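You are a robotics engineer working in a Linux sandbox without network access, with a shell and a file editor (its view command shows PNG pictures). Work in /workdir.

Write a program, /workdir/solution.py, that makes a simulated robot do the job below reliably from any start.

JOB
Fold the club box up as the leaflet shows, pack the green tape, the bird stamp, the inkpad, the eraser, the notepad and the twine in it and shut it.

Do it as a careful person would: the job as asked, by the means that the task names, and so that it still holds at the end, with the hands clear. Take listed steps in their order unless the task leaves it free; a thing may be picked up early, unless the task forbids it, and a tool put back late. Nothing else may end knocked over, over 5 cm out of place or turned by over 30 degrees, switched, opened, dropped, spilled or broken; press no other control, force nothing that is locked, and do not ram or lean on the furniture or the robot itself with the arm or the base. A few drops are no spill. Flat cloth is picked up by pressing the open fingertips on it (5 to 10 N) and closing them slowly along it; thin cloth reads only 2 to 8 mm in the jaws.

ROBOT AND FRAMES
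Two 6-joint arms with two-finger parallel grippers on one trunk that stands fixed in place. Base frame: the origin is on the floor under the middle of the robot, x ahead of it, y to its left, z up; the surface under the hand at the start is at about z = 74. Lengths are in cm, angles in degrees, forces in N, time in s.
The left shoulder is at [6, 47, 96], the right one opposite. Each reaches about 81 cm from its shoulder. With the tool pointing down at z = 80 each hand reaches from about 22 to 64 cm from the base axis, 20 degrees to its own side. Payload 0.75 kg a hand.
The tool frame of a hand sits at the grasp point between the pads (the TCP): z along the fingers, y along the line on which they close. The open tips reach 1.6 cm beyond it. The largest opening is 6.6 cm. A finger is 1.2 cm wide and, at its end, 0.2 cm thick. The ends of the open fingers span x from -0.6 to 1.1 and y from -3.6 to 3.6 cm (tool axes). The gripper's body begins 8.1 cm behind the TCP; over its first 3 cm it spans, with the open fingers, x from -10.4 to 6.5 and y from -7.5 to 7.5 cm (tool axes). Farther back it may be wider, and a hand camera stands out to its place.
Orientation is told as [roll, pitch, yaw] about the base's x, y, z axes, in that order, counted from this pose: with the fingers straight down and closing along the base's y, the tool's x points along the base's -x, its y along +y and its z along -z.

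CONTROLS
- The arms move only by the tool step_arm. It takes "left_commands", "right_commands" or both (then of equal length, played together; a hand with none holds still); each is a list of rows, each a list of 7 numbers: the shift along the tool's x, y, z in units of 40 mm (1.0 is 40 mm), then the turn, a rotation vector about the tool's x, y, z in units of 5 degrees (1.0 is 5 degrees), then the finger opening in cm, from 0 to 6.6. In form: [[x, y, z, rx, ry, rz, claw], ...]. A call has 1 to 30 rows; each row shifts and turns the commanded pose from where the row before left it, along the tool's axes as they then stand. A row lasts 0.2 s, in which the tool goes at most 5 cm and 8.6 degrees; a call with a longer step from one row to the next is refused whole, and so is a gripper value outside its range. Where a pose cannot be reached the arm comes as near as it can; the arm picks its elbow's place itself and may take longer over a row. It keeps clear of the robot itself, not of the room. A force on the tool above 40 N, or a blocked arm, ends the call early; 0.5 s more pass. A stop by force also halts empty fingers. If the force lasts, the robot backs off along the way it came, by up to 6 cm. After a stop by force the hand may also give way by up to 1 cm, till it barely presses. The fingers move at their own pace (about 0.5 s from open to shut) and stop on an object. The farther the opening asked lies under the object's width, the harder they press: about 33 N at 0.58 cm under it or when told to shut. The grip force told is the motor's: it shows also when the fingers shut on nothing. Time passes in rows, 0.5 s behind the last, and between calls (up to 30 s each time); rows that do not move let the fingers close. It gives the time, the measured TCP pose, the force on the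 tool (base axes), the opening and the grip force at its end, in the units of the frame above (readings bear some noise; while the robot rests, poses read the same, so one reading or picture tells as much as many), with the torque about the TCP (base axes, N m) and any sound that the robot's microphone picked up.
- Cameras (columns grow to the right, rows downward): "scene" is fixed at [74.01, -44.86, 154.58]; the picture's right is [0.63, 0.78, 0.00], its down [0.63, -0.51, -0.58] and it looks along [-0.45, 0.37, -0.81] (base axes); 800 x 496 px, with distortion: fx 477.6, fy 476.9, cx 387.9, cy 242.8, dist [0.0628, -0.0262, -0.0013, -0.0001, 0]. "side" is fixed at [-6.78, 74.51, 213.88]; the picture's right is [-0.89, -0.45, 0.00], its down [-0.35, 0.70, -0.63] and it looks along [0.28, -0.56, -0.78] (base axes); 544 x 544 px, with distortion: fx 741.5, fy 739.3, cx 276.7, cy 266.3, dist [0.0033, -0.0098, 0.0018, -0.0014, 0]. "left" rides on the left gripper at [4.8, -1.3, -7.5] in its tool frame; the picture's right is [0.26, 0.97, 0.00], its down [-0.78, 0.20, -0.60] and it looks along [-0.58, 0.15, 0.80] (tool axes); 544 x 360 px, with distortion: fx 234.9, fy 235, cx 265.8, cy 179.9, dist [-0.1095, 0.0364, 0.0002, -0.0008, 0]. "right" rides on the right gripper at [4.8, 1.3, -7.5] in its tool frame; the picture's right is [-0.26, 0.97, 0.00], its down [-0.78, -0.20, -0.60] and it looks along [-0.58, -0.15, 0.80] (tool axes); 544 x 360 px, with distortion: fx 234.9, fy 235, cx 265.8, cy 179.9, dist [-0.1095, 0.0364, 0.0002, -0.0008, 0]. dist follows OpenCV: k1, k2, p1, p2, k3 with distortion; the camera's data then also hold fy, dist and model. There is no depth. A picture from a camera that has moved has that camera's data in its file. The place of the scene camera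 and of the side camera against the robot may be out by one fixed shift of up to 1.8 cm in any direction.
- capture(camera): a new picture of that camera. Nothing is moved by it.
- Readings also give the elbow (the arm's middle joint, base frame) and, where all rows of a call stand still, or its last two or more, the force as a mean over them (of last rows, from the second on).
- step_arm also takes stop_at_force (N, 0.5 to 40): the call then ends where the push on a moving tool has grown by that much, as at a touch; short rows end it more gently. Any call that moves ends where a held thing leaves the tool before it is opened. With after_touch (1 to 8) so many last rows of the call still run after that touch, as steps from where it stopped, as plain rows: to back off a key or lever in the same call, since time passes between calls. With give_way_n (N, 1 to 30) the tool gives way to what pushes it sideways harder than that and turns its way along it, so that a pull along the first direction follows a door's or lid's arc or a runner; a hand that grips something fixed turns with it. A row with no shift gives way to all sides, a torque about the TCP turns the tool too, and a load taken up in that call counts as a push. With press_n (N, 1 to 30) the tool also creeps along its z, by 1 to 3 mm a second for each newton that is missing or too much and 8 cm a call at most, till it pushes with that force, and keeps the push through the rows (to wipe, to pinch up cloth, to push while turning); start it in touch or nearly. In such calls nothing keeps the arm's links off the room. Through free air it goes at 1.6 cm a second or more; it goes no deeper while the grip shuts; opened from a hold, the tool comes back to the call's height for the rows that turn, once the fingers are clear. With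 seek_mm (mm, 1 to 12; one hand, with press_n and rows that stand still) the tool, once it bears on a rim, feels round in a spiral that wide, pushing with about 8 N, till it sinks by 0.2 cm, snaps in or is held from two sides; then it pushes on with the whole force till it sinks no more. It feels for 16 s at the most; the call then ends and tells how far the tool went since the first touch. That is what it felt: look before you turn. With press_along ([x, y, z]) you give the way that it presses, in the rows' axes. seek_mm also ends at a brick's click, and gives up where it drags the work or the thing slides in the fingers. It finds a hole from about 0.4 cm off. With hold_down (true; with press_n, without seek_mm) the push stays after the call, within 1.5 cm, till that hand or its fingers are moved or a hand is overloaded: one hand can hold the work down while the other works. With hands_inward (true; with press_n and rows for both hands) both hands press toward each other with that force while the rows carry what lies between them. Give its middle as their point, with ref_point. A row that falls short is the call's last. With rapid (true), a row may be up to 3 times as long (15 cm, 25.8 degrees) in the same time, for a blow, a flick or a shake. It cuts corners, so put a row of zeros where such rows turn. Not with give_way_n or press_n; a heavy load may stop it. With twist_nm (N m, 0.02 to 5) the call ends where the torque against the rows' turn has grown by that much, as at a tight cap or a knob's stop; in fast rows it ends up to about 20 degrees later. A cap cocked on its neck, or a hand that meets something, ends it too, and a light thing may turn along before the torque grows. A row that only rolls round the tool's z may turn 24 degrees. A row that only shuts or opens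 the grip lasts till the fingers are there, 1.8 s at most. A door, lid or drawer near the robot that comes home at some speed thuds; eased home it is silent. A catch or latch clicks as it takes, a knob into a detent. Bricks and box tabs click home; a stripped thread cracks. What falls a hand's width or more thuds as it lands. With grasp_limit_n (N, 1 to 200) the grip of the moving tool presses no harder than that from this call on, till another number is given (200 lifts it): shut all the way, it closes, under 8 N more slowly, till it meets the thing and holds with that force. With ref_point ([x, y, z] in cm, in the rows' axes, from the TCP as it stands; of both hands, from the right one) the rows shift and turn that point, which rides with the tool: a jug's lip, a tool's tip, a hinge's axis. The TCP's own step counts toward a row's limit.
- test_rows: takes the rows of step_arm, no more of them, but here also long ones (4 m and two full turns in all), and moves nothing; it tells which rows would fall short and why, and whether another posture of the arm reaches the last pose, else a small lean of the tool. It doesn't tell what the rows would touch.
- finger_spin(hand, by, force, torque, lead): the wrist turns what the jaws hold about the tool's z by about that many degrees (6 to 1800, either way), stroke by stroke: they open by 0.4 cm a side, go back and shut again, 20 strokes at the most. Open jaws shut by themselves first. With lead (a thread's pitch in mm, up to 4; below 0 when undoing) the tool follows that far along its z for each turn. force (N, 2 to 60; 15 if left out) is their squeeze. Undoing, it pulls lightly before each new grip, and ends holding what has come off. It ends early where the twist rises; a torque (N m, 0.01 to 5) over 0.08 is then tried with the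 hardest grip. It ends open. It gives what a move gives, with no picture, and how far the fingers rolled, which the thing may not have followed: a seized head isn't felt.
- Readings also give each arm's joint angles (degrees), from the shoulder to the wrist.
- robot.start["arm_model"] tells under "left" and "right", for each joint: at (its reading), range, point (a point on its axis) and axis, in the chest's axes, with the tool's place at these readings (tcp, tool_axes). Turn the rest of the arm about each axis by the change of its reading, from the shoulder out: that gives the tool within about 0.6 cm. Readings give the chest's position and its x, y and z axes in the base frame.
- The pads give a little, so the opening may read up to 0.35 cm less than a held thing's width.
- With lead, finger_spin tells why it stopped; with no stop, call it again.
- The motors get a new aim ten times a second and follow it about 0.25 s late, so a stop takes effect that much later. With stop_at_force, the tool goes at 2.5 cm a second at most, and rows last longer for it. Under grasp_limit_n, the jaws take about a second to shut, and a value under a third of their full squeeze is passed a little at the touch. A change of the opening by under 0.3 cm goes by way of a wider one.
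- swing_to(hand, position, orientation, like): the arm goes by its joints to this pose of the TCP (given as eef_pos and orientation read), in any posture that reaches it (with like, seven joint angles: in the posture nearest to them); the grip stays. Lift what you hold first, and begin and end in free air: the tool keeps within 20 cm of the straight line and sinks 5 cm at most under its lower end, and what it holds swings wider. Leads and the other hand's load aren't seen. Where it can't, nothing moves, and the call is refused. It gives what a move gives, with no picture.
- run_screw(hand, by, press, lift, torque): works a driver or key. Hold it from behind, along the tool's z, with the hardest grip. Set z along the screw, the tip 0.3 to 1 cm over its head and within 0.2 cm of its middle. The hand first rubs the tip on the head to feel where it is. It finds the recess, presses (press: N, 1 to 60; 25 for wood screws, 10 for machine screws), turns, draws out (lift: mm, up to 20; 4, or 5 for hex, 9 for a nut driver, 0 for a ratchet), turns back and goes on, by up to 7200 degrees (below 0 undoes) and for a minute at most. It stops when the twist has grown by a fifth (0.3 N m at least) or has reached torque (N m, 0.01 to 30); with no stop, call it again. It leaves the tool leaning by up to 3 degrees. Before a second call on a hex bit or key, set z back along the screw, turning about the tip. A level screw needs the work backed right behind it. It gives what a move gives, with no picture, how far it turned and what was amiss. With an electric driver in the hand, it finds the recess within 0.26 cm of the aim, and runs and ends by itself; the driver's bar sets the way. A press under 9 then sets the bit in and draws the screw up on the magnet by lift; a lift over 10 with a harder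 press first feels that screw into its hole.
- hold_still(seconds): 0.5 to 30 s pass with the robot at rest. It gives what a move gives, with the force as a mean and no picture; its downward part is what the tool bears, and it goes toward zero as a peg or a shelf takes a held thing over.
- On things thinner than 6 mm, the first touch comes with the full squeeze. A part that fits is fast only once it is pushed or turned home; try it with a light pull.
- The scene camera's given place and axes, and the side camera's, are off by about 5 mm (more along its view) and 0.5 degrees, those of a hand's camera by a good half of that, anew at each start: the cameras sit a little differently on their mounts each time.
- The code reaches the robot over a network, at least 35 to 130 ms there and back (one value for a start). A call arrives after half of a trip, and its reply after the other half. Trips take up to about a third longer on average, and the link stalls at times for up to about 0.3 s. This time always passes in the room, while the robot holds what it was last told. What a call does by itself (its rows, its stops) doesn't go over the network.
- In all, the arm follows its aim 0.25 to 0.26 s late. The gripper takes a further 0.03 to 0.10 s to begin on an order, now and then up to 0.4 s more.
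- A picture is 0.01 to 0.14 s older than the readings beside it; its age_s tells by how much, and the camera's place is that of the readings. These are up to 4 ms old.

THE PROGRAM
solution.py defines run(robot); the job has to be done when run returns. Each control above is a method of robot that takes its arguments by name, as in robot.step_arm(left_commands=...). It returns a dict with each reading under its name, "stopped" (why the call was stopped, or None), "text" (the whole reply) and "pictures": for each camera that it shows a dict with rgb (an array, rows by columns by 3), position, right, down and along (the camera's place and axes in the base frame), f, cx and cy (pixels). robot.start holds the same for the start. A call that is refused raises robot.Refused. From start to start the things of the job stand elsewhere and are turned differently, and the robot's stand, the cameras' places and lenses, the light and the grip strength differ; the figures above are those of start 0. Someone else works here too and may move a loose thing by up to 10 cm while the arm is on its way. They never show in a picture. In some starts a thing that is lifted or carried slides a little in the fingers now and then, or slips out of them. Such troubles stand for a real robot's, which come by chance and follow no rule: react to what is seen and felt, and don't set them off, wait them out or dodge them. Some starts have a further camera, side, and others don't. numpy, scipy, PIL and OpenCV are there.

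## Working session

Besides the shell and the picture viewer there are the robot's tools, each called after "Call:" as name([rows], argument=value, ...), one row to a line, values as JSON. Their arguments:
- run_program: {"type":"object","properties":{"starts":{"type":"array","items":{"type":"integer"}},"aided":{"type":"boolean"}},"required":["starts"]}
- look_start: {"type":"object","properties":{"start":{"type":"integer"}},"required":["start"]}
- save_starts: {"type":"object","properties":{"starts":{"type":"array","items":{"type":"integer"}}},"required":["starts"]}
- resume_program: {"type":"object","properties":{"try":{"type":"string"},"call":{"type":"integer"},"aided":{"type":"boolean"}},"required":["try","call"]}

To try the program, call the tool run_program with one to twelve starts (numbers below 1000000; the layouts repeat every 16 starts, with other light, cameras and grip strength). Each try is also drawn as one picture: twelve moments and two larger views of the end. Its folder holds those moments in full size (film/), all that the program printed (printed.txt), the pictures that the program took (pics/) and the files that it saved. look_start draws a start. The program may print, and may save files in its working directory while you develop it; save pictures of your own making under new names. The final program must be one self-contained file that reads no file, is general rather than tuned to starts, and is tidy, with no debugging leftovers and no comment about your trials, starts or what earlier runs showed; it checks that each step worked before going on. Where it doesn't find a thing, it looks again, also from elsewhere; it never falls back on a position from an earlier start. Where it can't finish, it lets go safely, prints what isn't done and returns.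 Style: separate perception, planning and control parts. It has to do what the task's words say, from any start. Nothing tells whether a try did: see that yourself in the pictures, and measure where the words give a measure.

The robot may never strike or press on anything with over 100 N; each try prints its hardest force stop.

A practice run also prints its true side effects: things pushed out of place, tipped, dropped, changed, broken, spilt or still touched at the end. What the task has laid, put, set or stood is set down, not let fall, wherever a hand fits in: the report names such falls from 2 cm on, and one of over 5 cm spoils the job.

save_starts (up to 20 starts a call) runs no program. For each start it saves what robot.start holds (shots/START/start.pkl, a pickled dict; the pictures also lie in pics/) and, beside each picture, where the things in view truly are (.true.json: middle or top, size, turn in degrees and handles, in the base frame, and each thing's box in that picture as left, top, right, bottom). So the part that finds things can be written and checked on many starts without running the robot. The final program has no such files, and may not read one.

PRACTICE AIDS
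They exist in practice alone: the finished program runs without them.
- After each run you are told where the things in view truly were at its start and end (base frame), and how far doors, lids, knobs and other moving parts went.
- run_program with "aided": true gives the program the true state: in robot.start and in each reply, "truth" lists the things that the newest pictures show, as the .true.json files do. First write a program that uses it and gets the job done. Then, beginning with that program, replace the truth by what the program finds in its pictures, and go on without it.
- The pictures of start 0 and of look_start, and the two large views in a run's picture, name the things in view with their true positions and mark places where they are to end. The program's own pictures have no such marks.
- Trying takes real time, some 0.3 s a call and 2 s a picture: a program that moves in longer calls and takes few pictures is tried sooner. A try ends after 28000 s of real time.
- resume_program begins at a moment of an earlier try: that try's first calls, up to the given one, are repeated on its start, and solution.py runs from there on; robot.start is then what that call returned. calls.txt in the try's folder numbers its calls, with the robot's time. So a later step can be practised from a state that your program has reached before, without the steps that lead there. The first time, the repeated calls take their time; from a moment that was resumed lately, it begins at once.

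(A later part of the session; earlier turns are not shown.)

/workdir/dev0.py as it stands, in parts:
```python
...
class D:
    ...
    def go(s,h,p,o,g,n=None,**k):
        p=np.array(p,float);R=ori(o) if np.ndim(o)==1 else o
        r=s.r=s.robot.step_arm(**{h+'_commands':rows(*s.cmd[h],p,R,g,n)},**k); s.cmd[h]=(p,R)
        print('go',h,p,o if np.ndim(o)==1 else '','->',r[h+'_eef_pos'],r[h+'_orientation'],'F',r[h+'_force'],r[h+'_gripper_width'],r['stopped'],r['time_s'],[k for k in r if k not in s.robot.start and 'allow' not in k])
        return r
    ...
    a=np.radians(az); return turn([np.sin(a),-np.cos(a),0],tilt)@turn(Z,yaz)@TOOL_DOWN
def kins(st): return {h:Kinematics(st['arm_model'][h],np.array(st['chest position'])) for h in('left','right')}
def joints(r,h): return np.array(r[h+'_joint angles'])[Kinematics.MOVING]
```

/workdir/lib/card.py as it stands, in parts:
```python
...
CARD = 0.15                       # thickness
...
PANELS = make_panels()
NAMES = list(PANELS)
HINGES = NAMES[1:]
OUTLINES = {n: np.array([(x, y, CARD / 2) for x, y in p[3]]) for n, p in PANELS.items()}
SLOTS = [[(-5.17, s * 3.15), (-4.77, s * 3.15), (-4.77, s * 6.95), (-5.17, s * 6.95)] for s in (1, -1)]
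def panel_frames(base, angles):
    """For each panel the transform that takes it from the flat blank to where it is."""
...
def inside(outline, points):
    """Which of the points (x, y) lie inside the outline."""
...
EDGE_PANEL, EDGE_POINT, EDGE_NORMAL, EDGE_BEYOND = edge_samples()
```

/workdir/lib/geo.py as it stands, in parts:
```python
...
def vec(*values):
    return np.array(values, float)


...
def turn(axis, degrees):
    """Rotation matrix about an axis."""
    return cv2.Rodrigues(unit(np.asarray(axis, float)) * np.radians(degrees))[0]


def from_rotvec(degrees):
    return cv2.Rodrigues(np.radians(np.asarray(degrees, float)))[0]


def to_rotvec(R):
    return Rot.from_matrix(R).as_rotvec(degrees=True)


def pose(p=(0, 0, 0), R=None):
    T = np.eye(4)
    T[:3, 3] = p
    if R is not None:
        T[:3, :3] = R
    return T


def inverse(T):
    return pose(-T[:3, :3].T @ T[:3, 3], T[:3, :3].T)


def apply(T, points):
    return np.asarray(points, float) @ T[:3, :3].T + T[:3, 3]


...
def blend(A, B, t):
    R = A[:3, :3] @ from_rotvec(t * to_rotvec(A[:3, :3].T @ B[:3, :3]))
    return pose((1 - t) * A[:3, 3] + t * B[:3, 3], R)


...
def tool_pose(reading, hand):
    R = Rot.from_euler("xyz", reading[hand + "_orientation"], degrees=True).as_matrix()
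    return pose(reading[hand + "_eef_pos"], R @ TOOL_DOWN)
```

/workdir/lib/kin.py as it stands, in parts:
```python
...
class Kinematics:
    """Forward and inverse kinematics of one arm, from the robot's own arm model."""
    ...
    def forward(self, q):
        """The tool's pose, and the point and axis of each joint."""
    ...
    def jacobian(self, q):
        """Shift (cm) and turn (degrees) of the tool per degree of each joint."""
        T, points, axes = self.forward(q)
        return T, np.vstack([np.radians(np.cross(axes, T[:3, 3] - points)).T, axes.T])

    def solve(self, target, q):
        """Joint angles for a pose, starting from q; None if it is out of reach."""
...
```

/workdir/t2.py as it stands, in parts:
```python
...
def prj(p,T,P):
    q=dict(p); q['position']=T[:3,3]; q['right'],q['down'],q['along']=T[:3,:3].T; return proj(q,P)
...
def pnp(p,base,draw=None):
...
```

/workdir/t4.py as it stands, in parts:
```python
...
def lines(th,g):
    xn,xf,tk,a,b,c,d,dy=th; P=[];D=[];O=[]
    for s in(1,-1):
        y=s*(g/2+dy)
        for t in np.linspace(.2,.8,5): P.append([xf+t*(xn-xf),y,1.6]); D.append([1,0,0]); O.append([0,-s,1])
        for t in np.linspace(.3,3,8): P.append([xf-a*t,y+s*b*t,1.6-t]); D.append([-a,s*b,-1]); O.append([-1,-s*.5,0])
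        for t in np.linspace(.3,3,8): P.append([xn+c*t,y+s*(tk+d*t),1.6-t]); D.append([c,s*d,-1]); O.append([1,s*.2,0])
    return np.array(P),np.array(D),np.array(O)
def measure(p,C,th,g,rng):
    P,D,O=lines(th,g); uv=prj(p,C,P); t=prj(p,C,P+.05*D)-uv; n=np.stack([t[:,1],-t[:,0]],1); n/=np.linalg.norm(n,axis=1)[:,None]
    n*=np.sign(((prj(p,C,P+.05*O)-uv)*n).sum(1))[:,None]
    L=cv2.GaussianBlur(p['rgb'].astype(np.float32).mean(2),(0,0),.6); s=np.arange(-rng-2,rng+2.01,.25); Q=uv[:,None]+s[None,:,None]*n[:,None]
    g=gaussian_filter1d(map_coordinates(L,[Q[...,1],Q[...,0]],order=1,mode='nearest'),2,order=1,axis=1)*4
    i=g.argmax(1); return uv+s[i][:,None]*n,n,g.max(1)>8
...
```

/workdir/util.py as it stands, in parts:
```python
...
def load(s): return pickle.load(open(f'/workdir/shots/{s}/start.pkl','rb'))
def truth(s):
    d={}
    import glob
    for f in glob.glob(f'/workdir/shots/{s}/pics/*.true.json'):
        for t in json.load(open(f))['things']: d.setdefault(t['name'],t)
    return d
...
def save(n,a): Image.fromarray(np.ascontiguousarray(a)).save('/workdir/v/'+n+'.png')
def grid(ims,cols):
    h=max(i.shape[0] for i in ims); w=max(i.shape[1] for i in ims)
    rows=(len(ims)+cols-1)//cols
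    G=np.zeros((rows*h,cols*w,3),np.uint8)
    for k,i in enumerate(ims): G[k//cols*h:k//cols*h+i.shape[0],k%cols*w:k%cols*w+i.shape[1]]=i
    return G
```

```bash
cd /workdir; ls -l --time-style=full-iso runs/005_*/{solution.py,film.png} | cut -c30-; cat > t5.py <<'E'
from t2 import *
from dev0 import kins, joints
import glob,re
TH=[0.95, -0.0, 0.319, 0.356, 0.097, 0.203, 0.426, 0]
src=open('t4.py').read().split('th=np.array')[0]; exec(src)
def mount(p,C,g):
    x=np.zeros(3)
    for rng in(14,8,4,3):
        q,n,ok=measure(p,pose(x)@C,TH,g,rng)
        x=least_squares(lambda x:np.r_[((prj(p,pose(x)@C,lines(TH,g)[0])-q)*n).sum(1)*ok,x/.6],x,loss='cauchy',f_scale=rng/6).x
    return x
out={}
for s in(0,5,15):
    st=load(s); K=kins(st); t=truth(s)['club box']; base=pose([*t['centre'][:2],74],turn(Z,t['yaw']+90))
    log=pickle.load(open('runs/005_start%d/log.pk'%s,'rb'))
    for h in('left','right'):
        L=[l for l in log if l[0]==h]
        dq=np.array([l[2]-l[1] for l in L]); e=np.array([l[2]-l[3] for l in L])
        print(s,h,'lag+',np.array([np.median(e[dq[:,i]>4,i]) for i in range(6)]),'lag-',np.array([np.median(e[dq[:,i]<-4,i]) for i in range(6)]),'sd',np.array([np.std(e[dq[:,i]>4,i]) for i in range(6)]))
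        D=[];ms=[]
        for f in sorted(glob.glob('runs/005_start%d/%s*.pkl'%(s,h[0].upper())),key=lambda f:int(re.findall(r'(\d+)\.pkl',f)[0])):
            d=pickle.load(open(f,'rb')); tool=tool_pose(d['read'],h); T0,T,e,idx,sc=pnp(d['pic'],base); C=inverse(tool)@T0
            ms.append(mount(d['pic'],C,6.59)); D.append((joints(d['read'],h),tool,T,C,(abs(e)<.7).sum(),d['read'][h+'_force']))
        m=np.median(ms,0); print('  mount',m,np.std(ms,0),'Csd',np.std([d[3][:3,3] for d in D],0))
        out[s,h]=(K[h],[(q,tool,T@inverse(pose(m)@C),n,F) for q,tool,T,C,n,F in D],log)
pickle.dump(out,open('cal.pk','wb'))
E
python3 t5.py 2>&1 | grep -v Warn
cat > t6.py <<'E'
from t2 import *
out=pickle.load(open('cal.pk','rb'))
for key,(K,D,log) in out.items():
    D=[d for d in D if d[3]>90]
    err=np.array([np.r_[T[:3,3]-tool[:3,3],to_rotvec(T[:3,:3]@tool[:3,:3].T)] for q,tool,T,n,F in D])
    print(key,len(D),'mean',err.mean(0),'sd',err.std(0))
    w=np.array([1/.1]*3+[1/.3]*3)
    for mode in('q','q+tool','q+tool+base'):
        A=[]
        for q,tool,T,n,F in D:
            J=K.jacobian(q)[1]; R=tool[:3,:3]; B=[J]
            if 'tool' in mode: B.append(np.block([[R,0*R],[0*R,R]]))
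            if 'base' in mode: B.append(np.eye(6))
            A.append(np.hstack(B)*w[:,None])
        A=np.vstack(A); pr=np.r_[[2]*6,[.15]*3,[.4]*3,[.3]*3,[.5]*3][:A.shape[1]]
        x=np.linalg.lstsq(np.vstack([A,np.diag(1/pr)]),np.r_[(err*w).ravel(),pr*0],rcond=None)[0]
        print('   ',mode,'res',((err*w).ravel()-A@x).reshape(-1,6).std(0)/w,x)
E
python3 t6.py
```

```text
177 1970-01-01 00:00:00.000000000 +0000 runs/005_start0/film.png
552 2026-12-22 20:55:14.709245018 +0000 runs/005_start0/solution.py
269 1970-01-01 00:00:00.000000000 +0000 runs/005_start15/film.png
552 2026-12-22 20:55:14.932099224 +0000 runs/005_start15/solution.py
019 1970-01-01 00:00:00.000000000 +0000 runs/005_start5/film.png
552 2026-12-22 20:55:16.485913807 +0000 runs/005_start5/solution.py
0 left lag+ [ 0.17  0.42  0.73  0.45 -0.51  0.37] lag- [-0.14 -1.95  0.42 -0.1  -0.85 -0.28] sd [0.06 0.78 0.14 0.26 0.69 0.29]
  mount [-0.18 -0.17  0.13] [0.06 0.09 0.04] Csd [0.07 0.07 0.04]
0 right lag+ [0.11 0.67 0.58 0.54 0.18 0.03] lag- [-0.33 -1.65 -0.49  0.21 -0.69 -0.46] sd [0.09 0.08 0.19 0.32 0.14 0.27]
  mount [0.12 0.06 0.64] [0.04 0.03 0.04] Csd [0.04 0.04 0.04]
5 left lag+ [0.14 0.77 0.65 0.12 0.07 0.36] lag- [-0.09 -1.5  -0.56 -0.18 -0.61 -0.21] sd [0.04 0.38 0.24 0.61 0.31 0.2 ]
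  mount [ 0.1  -0.04  0.02] [0.06 0.11 0.08] Csd [0.06 0.09 0.08]
5 right lag+ [0.13 0.68 0.66 0.84 0.42 0.12] lag- [-0.29 -1.54 -0.23  0.89 -0.36 -0.76] sd [0.1  0.09 0.43 0.53 0.2  0.34]
  mount [0.12 0.25 0.01] [0.03 0.04 0.03] Csd [0.03 0.06 0.03]
15 left lag+ [0.12 0.63 0.54 0.38 0.17 0.18] lag- [-0.22 -1.76 -0.53  0.04 -0.44 -0.34] sd [0.09 0.32 0.38 0.17 0.39 0.19]
  mount [0.09 0.38 0.22] [0.1  0.05 0.07] Csd [0.1  0.04 0.04]
15 right lag+ [ 0.24  0.57  0.25  0.87  0.16 -0.19] lag- [-0.21 -1.74 -0.48  0.73 -0.05 -0.74] sd [0.11 0.16 0.52 0.3  0.22 0.41]
  mount [ 0.15 -0.03 -0.18] [0.05 0.05 0.03] Csd [0.04 0.05 0.03]
(0, 'left') 13 mean [ 0.14 -0.21 -0.07  0.5  -0.15  1.22] sd [0.13 0.06 0.09 0.4  0.44 0.33]
    q res [0.08 0.1  0.05 0.15 0.14 0.11] [ 0.27  0.6  -1.07 -1.08  0.48  2.03]
    q+tool res [0.05 0.06 0.06 0.16 0.11 0.09] [ 0.25  0.35 -0.67 -1.    0.36  1.88 -0.13 -0.02  0.07 -0.11  0.06 -0.07]
    q+tool+base res [0.04 0.02 0.04 0.09 0.14 0.08] [ 0.38 -0.05 -0.03 -1.17  0.22  1.81 -0.08 -0.01  0.02 -0.15 -0.04 -0.07  0.21 -0.16 -0.07 -0.11  0.23  0.2 ]
(0, 'right') 13 mean [ 0.05  0.08  0.05  1.35 -0.16 -1.51] sd [0.14 0.13 0.1  0.31 0.28 0.23]
    q res [0.09 0.11 0.07 0.24 0.16 0.1 ] [-0.25 -0.39  0.7   1.18 -1.35  0.44]
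    q+tool res [0.06 0.04 0.06 0.14 0.16 0.09] [-0.2  -0.52  0.7   1.29 -1.13  0.4  -0.14 -0.02  0.11 -0.12 -0.19  0.02]
    q+tool+base res [0.05 0.03 0.06 0.14 0.16 0.08] [-0.2  -0.23  0.21  1.24 -0.97  0.51 -0.15 -0.01  0.07 -0.1  -0.2   0.02 -0.16 -0.12 -0.03  0.03  0.01  0.06]
(5, 'left') 12 mean [-0.19 -0.58 -0.19  0.57 -2.3   1.48] sd [0.33 0.27 0.23 1.34 1.24 1.12]
    q res [0.07 0.08 0.08 0.22 0.12 0.12] [ 1.42  0.56 -0.43 -4.42 -0.75  5.28]
    q+tool res [0.06 0.06 0.07 0.1  0.17 0.07] [ 1.41  0.64 -0.45 -4.21 -0.77  4.95 -0.06 -0.   -0.07 -0.26 -0.27 -0.2 ]
    q+tool+base res [0.06 0.04 0.06 0.11 0.15 0.08] [ 1.48  0.47 -0.09 -4.02 -0.85  4.99 -0.05  0.02 -0.03 -0.13 -0.22 -0.2   0.15 -0.08  0.07  0.13 -0.29  0.  ]
(5, 'right') 14 mean [ 0.08  0.   -0.05  0.43 -0.58 -0.29] sd [0.16 0.12 0.07 0.41 0.15 0.22]
    q res [0.12 0.12 0.06 0.45 0.16 0.1 ] [-0.11 -0.17  0.49  0.35 -1.02 -0.29]
    q+tool res [0.06 0.08 0.06 0.28 0.16 0.09] [ 0.06 -0.13  0.39  0.26 -0.82 -0.06 -0.17 -0.07 -0.01 -0.29 -0.3  -0.01]
    q+tool+base res [0.04 0.07 0.05 0.27 0.15 0.09] [-0.37 -0.07  0.24  0.66 -0.71 -0.49 -0.14 -0.07 -0.   -0.33 -0.2  -0.02 -0.22  0.11 -0.04 -0.33 -0.2   0.18]
(15, 'left') 16 mean [-0.05 -0.36  0.16 -1.46  0.17  3.76] sd [0.18 0.21 0.08 0.88 0.65 0.41]
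    q res [0.11 0.14 0.04 0.15 0.31 0.24] [ 0.36 -0.45  0.79 -0.34 -1.88  4.38]
    q+tool res [0.06 0.1  0.04 0.15 0.16 0.21] [ 0.37 -0.51  1.04 -0.19 -2.08  4.12 -0.13 -0.05 -0.06 -0.29  0.02 -0.16]
    q+tool+base res [0.04 0.08 0.04 0.12 0.07 0.13] [ 0.17 -0.12  0.28 -0.22 -1.69  3.59 -0.18 -0.07 -0.05 -0.44  0.14 -0.14 -0.32  0.07 -0.02 -0.32  0.01  0.41]
(15, 'right') 10 mean [0.19 0.02 0.02 0.29 0.57 0.1 ] sd [0.14 0.14 0.07 0.45 0.2  0.08]
    q res [0.11 0.13 0.04 0.53 0.19 0.08] [-0.38  0.29 -0.51  0.79  0.45 -0.82]
    q+tool res [0.06 0.07 0.05 0.51 0.12 0.09] [-0.46  0.23 -0.19  1.05  0.31 -1.04 -0.19 -0.   -0.08  0.27 -0.02 -0.05]
    q+tool+base res [0.04 0.08 0.05 0.42 0.14 0.1 ] [-0.1   0.07 -0.13  0.95  0.12 -0.17 -0.17  0.02  0.03  0.26 -0.14 -0.01  0.17 -0.25  0.01 -0.18  0.23  0.55]
```

```bash
cd /workdir; cat > lib/vision.py <<'E'
from scipy.ndimage import gaussian_filter1d, map_coordinates
from scipy.optimize import least_squares
from card import *

# ---------------------------------------------------------------------------------------------
# Perception: pictures
# ---------------------------------------------------------------------------------------------
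TABLE = 74.0
TIP = pose((0.6, 0.0, 1.6))       # the middle of the fingertips in the robot's tool frame


class Picture:
    """One camera picture with its lens, its stated pose and its colour measures."""

    def __init__(self, camera, data):
        self.camera = camera
        self.rgb = np.asarray(data["rgb"])
        self.height, self.width = self.rgb.shape[:2]
        self.f = vec(data["f"], data.get("fy", data["f"]))
        self.centre = vec(data["cx"], data["cy"])
        self.dist = np.array(data.get("dist", np.zeros(5)), float)
        u, _, vt = np.linalg.svd(np.stack([data["right"], data["down"], data["along"]], 1))
        self.stated = pose(data["position"], u @ vt)
        self.log = np.log(cv2.GaussianBlur(self.rgb.astype(np.float32), (0, 0), 0.6) + 6)
        red, green, blue = np.moveaxis(self.log, 2, 0)
        self.pink = (red - green) + 0.45 * (blue - green)
        self.light = self.log.mean(2)
        self.red = red

    def project(self, camera_pose, points):
        """Pixels of world points; NaN for those behind the camera or far outside its view."""
        local = apply(inverse(camera_pose), points)
        depth = np.where(local[..., 2] > 0.3, local[..., 2], np.nan)
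        x, y = local[..., 0] / depth, local[..., 1] / depth
        r2 = x * x + y * y
        r2 = np.where(r2 < 1.6 * ((self.width ** 2 + self.height ** 2) / 4 / self.f[0] ** 2), r2, np.nan)
        k1, k2, p1, p2, k3 = self.dist
        k = 1 + r2 * (k1 + r2 * (k2 + r2 * k3))
        bent = np.stack([x * k + 2 * p1 * x * y + p2 * (r2 + 2 * x * x),
                         y * k + p1 * (r2 + 2 * y * y) + 2 * p2 * x * y], -1)
        return bent * self.f + self.centre

    def holds(self, pixels, margin=3):
        return ((pixels[..., 0] >= margin) & (pixels[..., 0] < self.width - margin)
                & (pixels[..., 1] >= margin) & (pixels[..., 1] < self.height - margin))

    @staticmethod
    def sample(image, pixels):
        pixels = np.nan_to_num(pixels, nan=-1.0)
        return map_coordinates(image, [pixels[..., 1], pixels[..., 0]], order=1, mode="nearest")

    def normals(self, camera_pose, points, along, outward):
        """Pixels of edge points and the unit normals of the edges in the picture."""
        pixels = self.project(camera_pose, points)
        t = self.project(camera_pose, points + 0.02 * along) - pixels
        n = np.stack([t[:, 1], -t[:, 0]], 1)
        n /= np.linalg.norm(n, axis=1)[:, None] + 1e-12
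        side = ((self.project(camera_pose, points + 0.02 * outward) - pixels) * n).sum(1)
        return pixels, n * np.where(side < 0, -1, 1)[:, None]


def finger_edges(opening):
    """Points, directions and outward sides of the fingertips' edges, in the tip frame."""
    rows = []
    for s in (1, -1):
        y = s * opening / 2
        rows += [((x, y, 0), X, (0, -s, 1)) for x in np.linspace(-0.28, 0.29, 5)]
        far, near = vec(-0.356, s * 0.097, -1), vec(0.203, s * 0.426, -1)
        for t in np.linspace(0.3, 3, 8):
            rows.append((vec(-0.47, y, 0) + t * far, far, (-1, -0.5 * s, 0)))
            rows.append((vec(0.48, y + s * 0.32, 0) + t * near, near, (1, 0.2 * s, 0)))
    return [np.array(column, float) for column in zip(*rows)]


def mount_shift(picture, mount, opening):
    """How far a hand's camera sits from its stated place, from where it sees its own fingers."""
    points, along, outward = finger_edges(opening)
    shift = np.zeros(3)
    for reach in (16, 8, 4, 3):
        pixels, n = picture.normals(pose(shift) @ mount, points, along, outward)
        s = np.arange(-reach - 2, reach + 2.01, 0.25)
        profile = np.exp(picture.sample(picture.light, pixels[:, None] + s[:, None] * n[:, None]))
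        slope = 4 * gaussian_filter1d(profile, 2, order=1, axis=1)
        found = pixels + s[slope.argmax(1)][:, None] * n
        good = slope.max(1) > 6

        def misfit(x):
            return np.r_[((picture.project(pose(x) @ mount, points) - found) * n).sum(1) * good, x / 0.6]
        shift = least_squares(misfit, shift, loss="cauchy", f_scale=reach / 6).x
    return shift, float(np.mean(good & (np.abs(misfit(shift)[:len(good)]) < 1)))


def first_hits(frames, origin, points):
    """The nearest panel on each ray from origin through a point, and its distance in ray lengths."""
    best, nearest = np.full(len(points), -1), np.full(len(points), np.inf)
    for index, name in enumerate(NAMES):
        back = inverse(frames[name])
        o = apply(back, origin)
        d = apply(back, points) - o
        t = (CARD / 2 - o[2]) / np.where(np.abs(d[:, 2]) > 1e-9, d[:, 2], 1e-9)
        spot = o[:2] + t[:, None] * d[:, :2]
        outline = OUTLINES[name]
        near = np.flatnonzero((t > 0) & (t < nearest) & (spot >= outline[:, :2].min(0)).all(1)
                              & (spot <= outline[:, :2].max(0)).all(1))
        hit = near[inside(outline, spot[near])]
        if index == 0:
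            for slot in SLOTS:
                hit = hit[~inside(np.array(slot), spot[hit])]
        best[hit], nearest[hit] = index, t[hit]
    return best, nearest


class Edges:
    """The edges of the box that a camera sees, as sample points with their picture normals."""

    def __init__(self, picture, camera_pose, frames, subset=None):
        index = np.arange(len(EDGE_PANEL)) if subset is None else subset
        panel, beyond = EDGE_PANEL[index], EDGE_BEYOND[index]
        T = np.array([frames[name] for name in NAMES])
        points = np.einsum("nij,nj->ni", T[panel, :3, :3], EDGE_POINT[index]) + T[panel, :3, 3]
        outward = np.einsum("nij,nj->ni", T[panel, :3, :3], EDGE_NORMAL[index])
        face = T[panel, :3, 2]
        along = np.cross(outward, face)
        origin = camera_pose[:3, 3]
        distance = np.linalg.norm(points - origin, axis=1)
        ray = (points - origin) / distance[:, None]
        facing = -(ray * face).sum(1)
        across = np.cross(along, ray)
        across *= (np.sign((across * outward).sum(1)) / (np.linalg.norm(across, axis=1) + 1e-9))[:, None]
        probe = across * np.maximum(2.0 * distance / picture.f[0], 0.1)[:, None]
        hits, depths = first_hits(frames, origin, np.vstack([points - probe, points + probe]))
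        inner, outer = np.split(hits, 2)
        behind = (np.split(depths, 2)[1] - 1) * distance
        fold = np.abs((face * T[outer, :3, 2]).sum(1)) < 0.95
        self.silhouette = outer < 0
        seen = (inner == panel) & (np.abs(facing) > 0.08) & (
            self.silhouette | ((outer == beyond) & fold) | ((outer != beyond) & (behind > 0.4)))
        points = points + face * (np.sign(facing) * CARD / 2)[:, None]
        points += outward * np.where((beyond >= 0) & (outer != beyond), CARD / 2, 0.0)[:, None]
        pixels, normals = picture.normals(camera_pose, points, along, across)
        seen &= picture.holds(pixels) & np.isfinite(normals).all(1)
        self.index, self.panel, self.points = index[seen], panel[seen], points[seen]
        self.pixels, self.normals, self.silhouette = pixels[seen], normals[seen], self.silhouette[seen]
        self.gradient = np.stack([((picture.project(camera_pose, self.points + 0.01 * axis) - self.pixels)
                                   * self.normals).sum(1) / 0.01 for axis in np.eye(3)], 1)
        self.gradient = np.nan_to_num(self.gradient)

    def strengths(self, picture, offsets):
        """How much each place along each normal looks like that edge, and whether it can be seen."""
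        s = np.r_[offsets[0] - 0.5 * np.arange(8, 0, -1), offsets, offsets[-1] + 0.5 * np.arange(1, 9)]
        places = self.pixels[:, None] + s[:, None] * self.normals[:, None]
        pink, light, red = (picture.sample(image, places) for image in (picture.pink, picture.light, picture.red))
        clear = (red > picture.dark) & picture.holds(places, 1)
        inner, middle, outer = np.s_[:, 3:-13], np.s_[:, 8:-8], np.s_[:, 13:-3]
        card_inside, card_outside = pink[inner] > picture.pink_limit, pink[outer] > picture.pink_limit
        colour_step = -2 * gaussian_filter1d(pink, 1.5, order=1, axis=1)[middle] / 0.035
        light_step = np.abs(2 * gaussian_filter1d(light, 1.5, order=1, axis=1))[middle] / 0.02
        strength = np.where(self.silhouette[:, None], colour_step * (card_inside & ~card_outside),
                            light_step * (card_inside & card_outside))
        visible = clear[inner] & clear[outer]
        return strength * visible, visible
E
cat > lib/world.py <<'E'
from vision import *
from kin import *

HANDS = ("left", "right")


class World:
    """What is known of the box, its creases and the errors of arms and cameras, with covariance."""
    BOX, ANGLES = slice(0, 6), slice(6, 19)
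    ERRORS = {"left": slice(19, 37), "right": slice(37, 55), "scene": slice(55, 61), "side": slice(61, 67)}
    ARM_SPREAD = [1.0, 1.0, 1.0, 3.0, 2.0, 3.5] + [0.25] * 3 + [0.3] * 3 + [0.06] * 3 + [0.35] * 3
    CAMERA_SPREAD = [1.1] * 3 + [0.5] * 3
    PICTURE_SPREAD = vec(0.04, 0.04, 0.04, 0.12, 0.12, 0.12)

    def __init__(self, start):
        chest = vec(*start["chest position"])
        self.kinematics = {h: Kinematics(start["arm_model"][h], chest) for h in HANDS}
        self.x = np.zeros(67)
        self.x[2] = TABLE
        spread = [2, 2, 0.01, 0.03, 0.03, 5] + [0.05] * 13 + 2 * self.ARM_SPREAD + 2 * self.CAMERA_SPREAD
        self.P = np.diag(np.square(spread, dtype=float))
        self.mount, self.shift = {}, {}

    def set_mount(self, hand, picture, reading):
        self.mount[hand] = inverse(tool_pose(reading, hand) @ TIP) @ picture.stated
        self.shift[hand], quality = mount_shift(picture, self.mount[hand], reading[hand + "_gripper_width"])
        return quality

    @property
    def box(self):
        return self.box_pose(self.x)

    @staticmethod
    def box_pose(x):
        return pose(x[:3], turn(Z, x[5]) @ turn(Y, x[4]) @ turn(X, x[3]))

    @property
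    def angles(self):
        return dict(zip(HINGES, self.x[self.ANGLES]))

    def frames(self, x=None):
        x = self.x if x is None else x
        return panel_frames(self.box_pose(x), dict(zip(HINGES, x[self.ANGLES])))

    def expect(self, name, angle, spread):
        """Forget a crease's angle and expect another."""
        i = 6 + HINGES.index(name)
        self.x[i] = angle
        self.P[i, :] = self.P[:, i] = 0
        self.P[i, i] = spread ** 2

    def loosen(self, shift=0.0, yaw=0.0, angles=None):
        """Allow for the box and its creases having moved."""
        for i, spread in ((0, shift), (1, shift), (5, yaw)):
            self.P[i, i] += spread ** 2
        for name, spread in (angles or {}).items():
            self.P[(6 + HINGES.index(name),) * 2] += spread ** 2

    def _corrections(self, hand, x):
        e = x[self.ERRORS[hand]]
        middle = vec(35, 0, TABLE)
        R = from_rotvec(e[9:12])
        return e[:6], pose(e[6:9] + middle - R @ middle, R), TIP @ pose(e[12:15], from_rotvec(e[15:18]))

    def tip(self, hand, q, x=None):
        """The true pose of the fingertips at these joint readings."""
        offsets, before, after = self._corrections(hand, self.x if x is None else x)
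        return before @ self.kinematics[hand].forward(q + offsets)[0] @ after

    def joints_for(self, hand, tip, q):
        """The joint readings at which the fingertips truly have this pose; None if out of reach."""
        offsets, before, after = self._corrections(hand, self.x)
        solved = self.kinematics[hand].solve(inverse(before) @ tip @ inverse(after), q + offsets)
        return None if solved is None else solved - offsets

    def attach(self, picture, q=None):
        """Note the arm's posture in a hand camera's picture."""
        if picture.camera in HANDS:
            stated_tool = picture.stated @ inverse(TIP @ self.mount[picture.camera])
            solved = self.kinematics[picture.camera].solve(stated_tool, q)
            picture.q = q if solved is None else solved

    def camera_pose(self, picture, x=None):
        x = self.x if x is None else x
        name = picture.camera
        if name in HANDS:
            return self.tip(name, picture.q, x) @ pose(self.shift[name]) @ self.mount[name]
        e = x[self.ERRORS[name]]
        return pose(picture.stated[:3, 3] + e[:3], from_rotvec(e[3:]) @ picture.stated[:3, :3])

    @staticmethod
    def _twists(function, x, indices):
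        """Spatial velocity of a pose per unit of each of these state entries."""
        back, twists = inverse(function(x)), []
        for i in indices:
            moved = x.copy()
            moved[i] += 1e-3
            D = (function(moved) @ back - np.eye(4)) / 1e-3
            twists.append([*D[:3, 3], D[2, 1], D[0, 2], D[1, 0]])
        return np.array(twists)

    def _linearise(self, picture, x, own):
        """The seen edges of a picture, and how they shift with the state and the picture's own error."""
        def camera(state, error=own):
            return self.camera_pose(picture, state) @ pose(error[:3], from_rotvec(error[3:]))
        frames = self.frames(x)
        edges = Edges(picture, camera(x), frames)
        wrench = np.hstack([edges.gradient, np.cross(edges.points, edges.gradient)])
        J = np.zeros((len(wrench), len(x)))
        J[:, :6] = wrench @ self._twists(self.box_pose, x, range(6)).T
        for i, name in enumerate(HINGES):
            parent, point, axis, _ = PANELS[name]
            w = np.radians(frames[parent][:3, :3] @ axis)
            twist = np.r_[np.cross(apply(frames[parent], vec(*point, CARD / 2)), w), w]
            J[:, 6 + i] = (wrench @ twist) * np.isin(edges.panel, CARRIED[name])
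        errors = self.ERRORS[picture.camera]
        J[:, errors] = -wrench @ self._twists(camera, x, range(errors.start, errors.stop)).T
        return edges, J, -wrench @ self._twists(lambda error: camera(x, error), own, range(6)).T

    def update(self, pictures, start=None):
        """Fit the state to the box's edges in these pictures. Returns the share of edges found."""
        size, count = len(self.x), len(pictures)
        prior = np.r_[self.x, np.zeros(6 * count)]
        covariance = np.zeros((len(prior),) * 2)
        covariance[:size, :size] = self.P
        covariance[size:, size:] = np.diag(np.tile(self.PICTURE_SPREAD ** 2, count))
        information = np.linalg.inv(covariance)
        state = prior.copy()
        if start is not None:
            state[:size] = start
        for limit in (40, 28, 20, 14, 9, 6, 4, 3, 2.5, 2.5):
            rows, misses, scales, report = [], [], [], []
            for k, picture in enumerate(pictures):
                own = slice(size + 6 * k, size + 6 * k + 6)
                edges, J_state, J_own = self._linearise(picture, state[:size], state[own])
                J = np.zeros((len(J_state), len(state)))
                J[:, :size], J[:, own] = J_state, J_own
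                reach = np.clip(2.5 * np.sqrt(((J @ covariance) * J).sum(1)), 2.5, limit)
                offsets = np.arange(-limit, limit + 0.01, 0.5)
                strength, visible = edges.strengths(picture, offsets)
                score = np.minimum(strength, 2 + 0.2 * strength) * np.exp(-0.7 * (offsets / reach[:, None]) ** 2)
                score[:, 1:-1] *= (strength[:, 1:-1] >= strength[:, :-2]) & (strength[:, 1:-1] >= strength[:, 2:])
                score *= (np.abs(offsets) <= reach[:, None]) & (strength > 1)
                best = score[:, 1:-1].argmax(1) + 1
                row = np.arange(len(best))
                a, b, c = (strength[row, best + d] for d in (-1, 0, 1))
                miss = offsets[best] + 0.25 * np.clip((a - c) / (a - 2 * b + c - 1e-9), -1, 1)
                found = score[row, best] > 0
                weight = np.where(edges.silhouette, 1.0, 0.6)[found] / 1.3
                rows.append(J[found] * weight[:, None])
                misses.append(miss[found] * weight)
                scales.append(np.maximum(0.7, reach[found] / 4) * weight)
                edges.visible, edges.found = visible[:, len(offsets) // 2], found & (np.abs(miss) < 1.5)
                report.append(edges)
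            J, miss, scale = np.vstack(rows), np.concatenate(misses), np.concatenate(scales)
            step = np.zeros(len(state))
            for _ in range(6):
                weight = 1 / (1 + ((miss - J @ step) / scale) ** 2) / np.maximum(1, scale)
                H = information + J.T @ (J * weight[:, None])
                step = np.linalg.solve(H, J.T @ (weight * miss) + information @ (prior - state))
            state += step
        self.x, self.P = state[:size], np.linalg.inv(H)[:size, :size]
        self.P = (self.P + self.P.T) / 2
        self.edges = report
        return sum(e.found.sum() for e in report) / max(1, sum((e.visible | e.found).sum() for e in report))
E
cat >> lib/card.py <<'E'


def carried_by(hinge):
    """Indices of the panels that turn with a crease."""
    return [NAMES.index(hinge)] + [i for n in HINGES if PANELS[n][0] == hinge for i in carried_by(n)]


CARRIED = {name: carried_by(name) for name in HINGES}
E
cat > t7.py <<'E'
import sys; sys.path.insert(0,'/workdir/lib')
from world import *
from util import load,truth
np.set_printoptions(precision=2,suppress=True,linewidth=200)
for s in range(16):
    st=load(s); t=truth(s)['club box']; base=pose([*t['centre'][:2],74],turn(Z,t['yaw']+90)); o=''
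    for c in st['pictures']:
        p=Picture(c,st['pictures'][c]); g=np.stack(np.meshgrid(np.arange(-8,20,.5),np.arange(-7,7,.5)),-1).reshape(-1,2); g=np.c_[g,0*g[:,0]]
        uv=p.project(p.stated,apply(base,g)); uv=uv[p.holds(uv)]; r=p.sample(p.red,uv); k=p.sample(p.pink,uv); m=(r>np.log(80))&(k>.12)
        g[:,1]=g[:,1]+np.sign(g[:,1])*18; uv=p.project(p.stated,apply(base,g)); uv=uv[p.holds(uv)]; r2=p.sample(p.red,uv); k2=p.sample(p.pink,uv); m2=r2>np.log(90)
        o+=' | %s %s %s T %s'%(c[:2],np.percentile(k[m],[3,50]) if m.any() else '',np.exp(np.percentile(r[m],[3,50])).round() if m.any() else '',np.percentile(k2[m2],[50,90]) if m2.any() else '')
    print(s,o)
E
python3 t7.py
```

```text
0  | sc [0.19 0.2 ] [237. 254.] T [-0.04 -0.01] | ri [0.12 0.14] [146. 260.] T [-0.08  0.09] | le [0.15 0.17] [217. 254.] T [-0.08 -0.04] | si [0.14 0.21] [124. 250.] T [-0.04 -0.01]
1  | sc [0.16 0.21] [230. 260.] T [-0.04 -0.02] | ri [0.2  0.21] [197. 244.] T [-0.03 -0.02] | le [0.24 0.29] [206. 259.] T [0.04 0.06] | si [0.17 0.23] [113. 237.] T [-0.03 -0.02]
2  | sc [0.24 0.26] [193. 207.] T [-0.01  0.02] | ri [0.21 0.23] [196. 210.] T [-0.04 -0.02] | le [0.25 0.27] [219. 253.] T [-0.01  0.03] | si [0.21 0.25] [167. 234.] T [-0.02  0.02]
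3  | sc [0.23 0.25] [223. 236.] T [-0.05 -0.01] | ri [0.2  0.23] [169. 259.] T [-0.05 -0.01] | le [0.23 0.26] [165. 224.] T [-0.04 -0.03] | si [0.18 0.22] [106. 180.] T [-0.08 -0.04]
4  | sc [0.25 0.28] [149. 196.] T [-0.02  0.03] | ri [0.25 0.27] [211. 236.] T [0.01 0.03] | le [0.12 0.24] [136. 252.] T [-0.12 -0.04] | si [0.22 0.24] [188. 232.] T [-0.04 -0.  ]
5  | sc [0.26 0.29] [199. 219.] T [0.   0.05] | ri [0.26 0.28] [238. 255.] T [-0.01  0.04] | le [0.25 0.27] [193. 219.] T [-0.03  0.03] | si [0.25 0.27] [212. 234.] T [-0.01  0.03]
6  | sc [0.19 0.21] [208. 222.] T [-0.06  0.01] | ri [0.19 0.21] [220. 248.] T [-0.05  0.05] | le [0.22 0.23] [203. 219.] T [-0.03  0.02] | si [0.17 0.18] [229. 240.] T [-0.08 -0.02]
7  | sc [0.27 0.29] [206. 230.] T [0.   0.03] | ri [0.27 0.28] [218. 234.] T [0.01 0.02] | le [0.27 0.29] [162. 220.] T [0.   0.04] | si [0.21 0.26] [190. 231.] T [-0.03 -0.  ]
8  | sc [0.12 0.2 ] [218. 260.] T [-0.06  0.04] | ri [0.29 0.31] [215. 222.] T [0.01 0.05] | le [0.31 0.35] [161. 226.] T [-0.02  0.03] | si [0.25 0.3 ] [111. 194.] T [-0.03  0.  ]
9  | sc [0.24 0.27] [173. 214.] T [-0.04  0.  ] | ri [0.24 0.25] [228. 235.] T [-0.03  0.01] | le [0.25 0.29] [170. 220.] T [-0.03  0.01] | si [0.22 0.26] [155. 215.] T [-0.05 -0.02]
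10  | sc [0.29 0.32] [176. 198.] T [0.01 0.07] | ri [0.3  0.33] [154. 187.] T [0.02 0.33] | le [0.31 0.34] [168. 200.] T [0.02 0.05] | si [0.31 0.33] [186. 207.] T [0.02 0.11]
11  | sc [0.3  0.33] [161. 193.] T [-0.    0.02] | ri [0.25 0.28] [185. 229.] T [-0.04 -0.01] | le [0.28 0.31] [164. 204.] T [-0.03 -0.01] | si [0.22 0.29] [126. 211.] T [-0.05 -0.02]
12  | sc [0.21 0.25] [244. 260.] T [0.01 0.15] | ri [0.15 0.18] [179. 233.] T [-0.05  0.01] | le [0.19 0.23] [198. 260.] T [-0.01  0.06] | si [0.12 0.15] [255. 260.] T [-0.02  0.04]
13  | sc [0.21 0.23] [216. 241.] T [-0.03  0.01] | ri [0.14 0.26] [82. 92.] T [-0.12  0.01] | le [0.18 0.2 ] [214. 235.] T [-0.07 -0.01] | si [0.16 0.23] [114. 238.] T [-0.02  0.01]
14  | sc [0.27 0.28] [205. 250.] T [0.01 0.04] | ri [0.15 0.19] [239. 261.] T [-0.02 -0.01] | le [0.23 0.26] [162. 235.] T [-0.01  0.01] | si [0.2  0.21] [198. 237.] T [-0.06 -0.03]
15  | sc [0.27 0.29] [173. 192.] T [-0.02  0.  ] | ri [0.3  0.32] [188. 202.] T [0.01 0.04] | le [0.31 0.35] [168. 205.] T [0.05 0.07] | si [0.31 0.33] [156. 211.] T [0.03 0.05]
```

```bash
cd /workdir; python3 - <<'E'
import re
s=open('lib/vision.py').read()
s=s.replace("""        self.red = red
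""","""        self.red = red
        wood = (red > np.log(70)) & (blue - green < -0.22) & (red - green > 0.03) & (red - green < 0.45)
        known = wood.mean() > 0.02
        self.pink_limit = (np.median(self.pink[wood]) if known else -0.02) + 0.125
        self.dark = np.percentile(red, 90) + np.log(0.33)
""")
open('lib/vision.py','w').write(s)
E
cat > lib/motion.py <<'E'
from world import *

# ---------------------------------------------------------------------------------------------
# Control
# ---------------------------------------------------------------------------------------------
OPEN, SHUT = 6.6, 0.0


class Trouble(Exception):
    """A step could not be done as planned."""


class Arm:
    """One arm's command, and how far each of its soft joints trails that command."""
    FRICTION = vec(0.18, 1.15, 0.55, 0.15, 0.35, 0.3)
    SAG = vec(-0.03, -0.5, 0.05, 0.3, -0.2, -0.1)

    def __init__(self, hand, kinematics, reading):
        self.hand, self.kinematics = hand, kinematics
        self.grip = reading[hand + "_gripper_width"]
        self.lag = np.stack([self.SAG, self.FRICTION], 1)
        self.lag_covariance = np.array([np.diag([0.3, 0.25 * f]) ** 2 for f in self.FRICTION])
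        self.read(reading)
        self.aim = self.q.copy()
        self.sense = np.zeros(6)
        self.command = self.q + self.SAG * [0, 0.6, 0, 0, 0, 0]

    def read(self, reading):
        rough = np.array(reading[self.hand + "_joint angles"])[Kinematics.MOVING]
        exact = self.kinematics.solve(tool_pose(reading, self.hand), rough)
        self.q = rough if exact is None or np.abs(exact - rough).max() > 0.6 else exact
        self.width = reading[self.hand + "_gripper_width"]
        self.force = vec(*reading[self.hand + "_force"])

    def learn(self, before, settled):
        """Update the joints' sag and friction from a move through free air."""
        travel = np.abs(self.q - before)
        for i in range(6):
            self.lag_covariance[i, 0, 0] += (0.004 * travel.sum() * (0.2, 1, 1, 1.5, 1.5, 1)[i]) ** 2 + 0.01 ** 2
            if settled[i]:
                h, P = vec(1, self.sense[i]), self.lag_covariance[i]
                gain = P @ h / (h @ P @ h + 0.04 ** 2)
                self.lag[i] += gain * (self.command[i] - self.q[i] - h @ self.lag[i])
                self.lag_covariance[i] = P - np.outer(gain, h @ P)
        self.lag[:, 1] = np.clip(self.lag[:, 1], 0.4 * self.FRICTION, 1.8 * self.FRICTION)

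    def commands(self, aims):
        """Joint commands that make the soft joints follow these aims, and the run since each reversal."""
        commands, last, sense, run = [], self.aim, self.sense.copy(), np.zeros(6)
        for aim in aims:
            step = aim - last
            new = np.where(np.abs(step) > 0.015, np.sign(step), sense)
            if not commands and np.abs((new - sense) * self.lag[:, 1]).max() > 0.2:
                commands.append(last + self.lag[:, 0] + 0.85 * new * self.lag[:, 1])
            run = np.where(new == sense, run, 0) + np.abs(step)
            sense, last = new, aim
            commands.append(aim + self.lag[:, 0] + sense * self.lag[:, 1])
        return commands, sense, run


class Mover:
    """Moves the fingertips along true poses, through step_arm."""
    ROW_SHIFT, ROW_TURN = 4.9, 8.4

    def __init__(self, robot, world, reading):
        self.robot, self.world, self.reading = robot, world, reading
        self.arms = {h: Arm(h, world.kinematics[h], reading) for h in HANDS}

    def tip(self, hand):
        return self.world.tip(hand, self.arms[hand].q)

    def aimed(self, hand):
        return self.world.tip(hand, self.arms[hand].aim)

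    def joint_path(self, hand, poses):
        q, path = self.arms[hand].aim, []
        for target in poses:
            q = self.world.joints_for(hand, target, q)
            if q is None:
                raise Trouble(f"the {hand} hand cannot reach {np.round(target[:3, 3], 1)}")
            path.append(q)
        return path

    def line(self, hand, targets, speed=15.0, spin=38.0):
        """Poses along straight lines through the targets, one for each row (speed in cm/s, spin in deg/s)."""
        poses, last = [], self.aimed(hand)
        for target in targets:
            distance, angle = gap(last, target)
            count = max(1, int(np.ceil(max(distance / speed, angle / spin) / 0.2 - 1e-6)))
            poses += [blend(last, target, (i + 1) / count) for i in range(count)]
            last = target
        return poses

    def follow(self, paths, grips=None, free=False, **options):
        """Play joint paths, given for one hand or both, together."""
        grips = grips or {}
        plans = {}
        for hand, path in paths.items():
            arm = self.arms[hand]
            commands, sense, run = arm.commands(path)
            plans[hand] = (commands, sense, run, arm.q.copy())
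        length = max(len(plan[0]) for plan in plans.values())
        tracks = {h: [self.arms[h].command] + plan[0] + [plan[0][-1]] * (length - len(plan[0])) for h, plan in plans.items()}
        openings = {}
        for hand in paths:
            given = list(np.atleast_1d(grips.get(hand, self.arms[hand].grip)))
            lead = len(plans[hand][0]) - len(paths[hand]) if len(given) > 1 else 0
            openings[hand] = (given[:1] * lead + given + given[-1:] * length)[:length]
        rows = self._rows(tracks, openings)
        for first in range(0, len(next(iter(rows.values()))), 30):
            self._call({h: r[first:first + 30] for h, r in rows.items()}, options)
        for hand, (commands, sense, run, before) in plans.items():
            arm = self.arms[hand]
            arm.command, arm.aim, arm.sense, arm.grip = commands[-1], paths[hand][-1], sense, openings[hand][-1]
            if free:
                arm.learn(before, (run > 0.1) & (np.abs(arm.q - before) > 0.08))
                arm.aim = arm.q.copy()

    def _rows(self, tracks, openings):
        poses = {h: [self.arms[h].kinematics.forward(q)[0] for q in track] for h, track in tracks.items()}
        rows = {h: [] for h in tracks}
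        for i in range(len(next(iter(openings.values())))):
            gaps = np.array([gap(p[i], p[i + 1]) for p in poses.values()])
            parts = max(1, int(np.ceil((gaps / [self.ROW_SHIFT, self.ROW_TURN]).max())))
            for hand, p in poses.items():
                for k in range(parts):
                    step = inverse(blend(p[i], p[i + 1], k / parts)) @ blend(p[i], p[i + 1], (k + 1) / parts)
                    rows[hand].append([*map(float, step[:3, 3] / 4), *map(float, to_rotvec(step[:3, :3]) / 5),
                                       float(np.clip(openings[hand][i], SHUT, OPEN))])
        return rows

    def _call(self, rows, options):
        reply = self.robot.step_arm(**{h + "_commands": r for h, r in rows.items()}, **options)
        self.reading = reply
        for arm in self.arms.values():
            arm.read(reply)
        short = [key for key in reply if "out of reach" in key]
        if reply["stopped"] or short:
            for hand in rows:
                arm = self.arms[hand]
                arm.command, arm.aim, arm.sense = arm.q.copy(), arm.q.copy(), np.zeros(6)
            raise Trouble(str(reply["stopped"] or short[0]))

    def move(self, hand, targets, grip=None, speed=15.0, spin=38.0, free=False, **options):
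        targets = [targets] if np.ndim(targets) == 2 else targets
        path = self.joint_path(hand, self.line(hand, targets, speed, spin))
        self.follow({hand: path}, None if grip is None else {hand: grip}, free, **options)

    def place(self, hand, targets, grip=None, speed=15.0, within=0.1):
        """Move through free air and correct till the fingertips are there."""
        self.move(hand, targets, grip, speed, free=True)
        target = targets if np.ndim(targets) == 2 else targets[-1]
        for _ in range(2):
            if gap(self.tip(hand), target)[0] > within:
                self.move(hand, target, free=True)

    def set_grip(self, hand, opening, **options):
        self.follow({hand: [self.arms[hand].aim] * 2}, {hand: opening}, **options)

    def picture(self, camera):
        picture = Picture(camera, self.robot.capture(camera=camera)["pictures"][camera])
        self.world.attach(picture, self.arms[camera].q if camera in HANDS else None)
        return picture
E
cat > lib/dev.py <<'E'
"""development harness: logging, checkpoints, overlays"""
import os, pickle, time, traceback
from motion import *
from PIL import Image
np.set_printoptions(precision=2,suppress=True,linewidth=200)
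SH={'left side':'side+','right side':'side-','left front ear':'front ear+','right front ear':'front ear-','left back ear':'back ear+','right back ear':'back ear-','front wall':'front','wall top':'top','inner wall':'inner','back wall':'back','lid':'lid','lid flap':'flap','left lid wing':'wing+','right lid wing':'wing-'}
def log(*a):
    with open('log.txt','a') as f: print(*[np.round(x,2) if isinstance(x,(float,np.floating)) else x for x in a],file=f)
class Link:
    def __init__(s,robot,calls=0): s._r=robot; s.calls=calls; s.start=robot.start; s.Refused=robot.Refused; s.truth=robot.start.get('truth'); s.last=robot.start
    def __getattr__(s,n):
        if n.startswith('_'): raise AttributeError(n)
        def f(**k):
            s.calls+=1; r=getattr(s._r,n)(**k); s.truth=r.get('truth',s.truth)
            if 'time_s' in r: s.last=r
            for key in r:
                if 'sound' in key or 'heard' in key or 'microphone' in key: log('   SOUND',key,r[key])
            return r
        return f
def tstr(link):
    o=[]
    for t in link.truth or []:
        if t['name']=='club box': o.append('box %s %s t%s'%(t['centre'],t['yaw'],t['tilt']))
        elif 'now' in t and abs(t['now'])>.4: o.append('%s=%.0f'%(SH.get(t['name'][9:],t['name']),t['now']))
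    return ' '.join(o)
def tang(link): return {SH[t['name'][9:]]:t['now'] for t in link.truth or [] if 'now' in t and t['name'][9:] in SH}
def overlay(W,p,e=None,k=1):
    im=p.rgb.copy()
    if k!=1: im=cv2.resize(im,None,fx=k,fy=k,interpolation=cv2.INTER_CUBIC)
    if e is None: e=Edges(p,W.camera_pose(p),W.frames()); e.found=e.visible=np.ones(len(e.pixels),bool)
    for u,f,v,s in zip(e.pixels,e.found,e.visible,e.silhouette):
        cv2.circle(im,(int((u[0]+.5)*k),int((u[1]+.5)*k)),1,((0,150,0) if s else (0,0,255)) if f else (255,0,0) if v else (120,120,120),-1)
    return im
def aim(tilt,az,yaz):
    a=np.radians(az); return turn([np.sin(a),-np.cos(a),0],tilt)@turn(Z,yaz)@TOOL_DOWN
class Dev:
    def __init__(s,robot,resume=None):
        if resume:
            s.W,arms,calls=pickle.load(open('/workdir/runs/%s.ck'%resume,'rb')); s.link=Link(robot,calls)
            s.M=Mover.__new__(Mover); s.M.robot,s.M.world,s.M.arms,s.M.reading=s.link,s.W,arms,robot.start; return
        s.link=Link(robot); st=robot.start; s.W=W=World(st); s.M=Mover(s.link,W,st)
        pics=[Picture(c,p) for c,p in st['pictures'].items()]
        for p in pics:
            if p.camera in HANDS: log('mount',W.set_mount(p.camera,p,st),W.shift[p.camera]); W.attach(p,s.M.arms[p.camera].q)
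        t=[t for t in st['truth'] if t['name']=='club box'][0]; W.x[:2]=t['centre'][:2]; W.x[5]=t['yaw']+90
        W.P[0,0]=W.P[1,1]=.05**2; W.P[5,5]=.3**2
        log('fit',W.update(pics),W.x[:6])
    def ck(s,name):
        pickle.dump((s.W,s.M.arms,s.link.calls),open(name+'.ck','wb')); log('CK',name,s.link.calls)
    def B(s,p,R=None): return s.W.box@pose(p,R)
    def st(s,h,tag=''):
        a=s.M.arms[h]; Bi=inverse(s.W.box)
        log(s.link.calls,tag,h[0],'tip',(Bi@s.M.tip(h))[:3,3],'F',Bi[:3,:3]@a.force,'w',a.width,'|',tstr(s.link))
    def look(s,*cams,fit=True):
        ps=[s.M.picture(c) for c in cams]
        pickle.dump((s.W,ps,s.link.truth),open('look%03d.pk'%s.link.calls,'wb'))
        if fit:
            q=s.W.update(ps); log(s.link.calls,'look',cams,q,s.W.x[:6],{k:round(v) for k,v in s.W.angles.items() if abs(v)>.5},'|',tstr(s.link))
        for i,p in enumerate(ps): Image.fromarray(overlay(s.W,p,s.W.edges[i]) if fit else p.rgb).save('o%03d_%s.png'%(s.link.calls,p.camera))
        return ps
def guard(f):
    def run(robot):
        try: f(robot)
        except Exception: log(traceback.format_exc()[-900:])
    return run
E
cat > show.py <<'E'
import sys,glob
from util import *
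# show.py rundir cols scale pattern...
d=sys.argv[1]; cols=int(sys.argv[2]); k=float(sys.argv[3]); ims=[]
for pat in sys.argv[4:]:
    crop=None
    if '@' in pat: pat,c=pat.split('@'); crop=list(map(int,c.split(',')))
    for f in sorted(glob.glob('runs/%s/%s'%(d,pat))):
        a=np.array(Image.open(f).convert('RGB'))
        if crop: a=a[crop[1]:crop[3],crop[0]:crop[2]]
        elif 'left' in f or 'right' in f: a=a[::-1,::-1]
        s=k*544/a.shape[1]; a=cv2.resize(np.ascontiguousarray(a),None,fx=s,fy=s,interpolation=cv2.INTER_AREA if s<1 else cv2.INTER_CUBIC)
        cv2.putText(a,f.split('/')[-1][:-4],(4,14),0,.5,(0,255,255),1); ims.append(a)
save('a',grid(ims,cols))
E
cat > solution.py <<'E'
import sys; sys.path[:0]=['/workdir/lib']
from dev import *
@guard
def run(robot):
    d=Dev(robot); M=d.M; B=d.B
    # calibration looks
    M.place('right',B([0,-12,10],aim(10,60,0))); d.look('right')
    M.place('right',B([-2,-14,5],aim(0,0,50))); d.look('right')
    M.place('right',B([0,-22,14],aim(0,0,0)))
    M.place('left',B([-3,10,10],aim(30,-70,-60))); d.look('left')
    M.place('left',B([-2,7,3],aim(40,-70,0))); d.look('left'); d.st('left')
    M.place('left',B([-2,7,1],aim(40,-70,0)),SHUT); d.st('left')
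    for z in(.6,.4,.2,0,-.1):
        M.move('left',B([-2,7,z],aim(40,-70,0))); d.st('left',z)
    R=aim(0,0,0)
    M.place('right',B([0,-14.7+3.3,4],R),OPEN); d.look('right')
    d.ck('a')
    # B finger at -y
    M.place('right',B([0,-14.7+3.3,1],R)); d.st('right')
    R=turn(X,2)@R
    for z in(.5,.3,.1,0,-.1):
        M.move('right',B([0,-14.7+3.3,z+.12],R)); d.st('right',z)
    for y in(-14.2,-13.9,-13.6,-13.4):
        M.move('right',B([0,y+3.3,.02],R),speed=2); d.st('right',y)
    d.look('right',fit=False)
    for a in(5,10,15,25,35,50,70,90):
        r=4.2; M.move('right',B([0,-9.15-r*np.cos(np.radians(a))+3.3,.1+r*np.sin(np.radians(a))],R),speed=2); d.st('right',a)
    d.look('right','scene',fit=False)
    M.move('right',B([0,-10+3.3,9],R)); d.st('right')
    d.look('right',fit=False)
E
```

```text
(no output)
```

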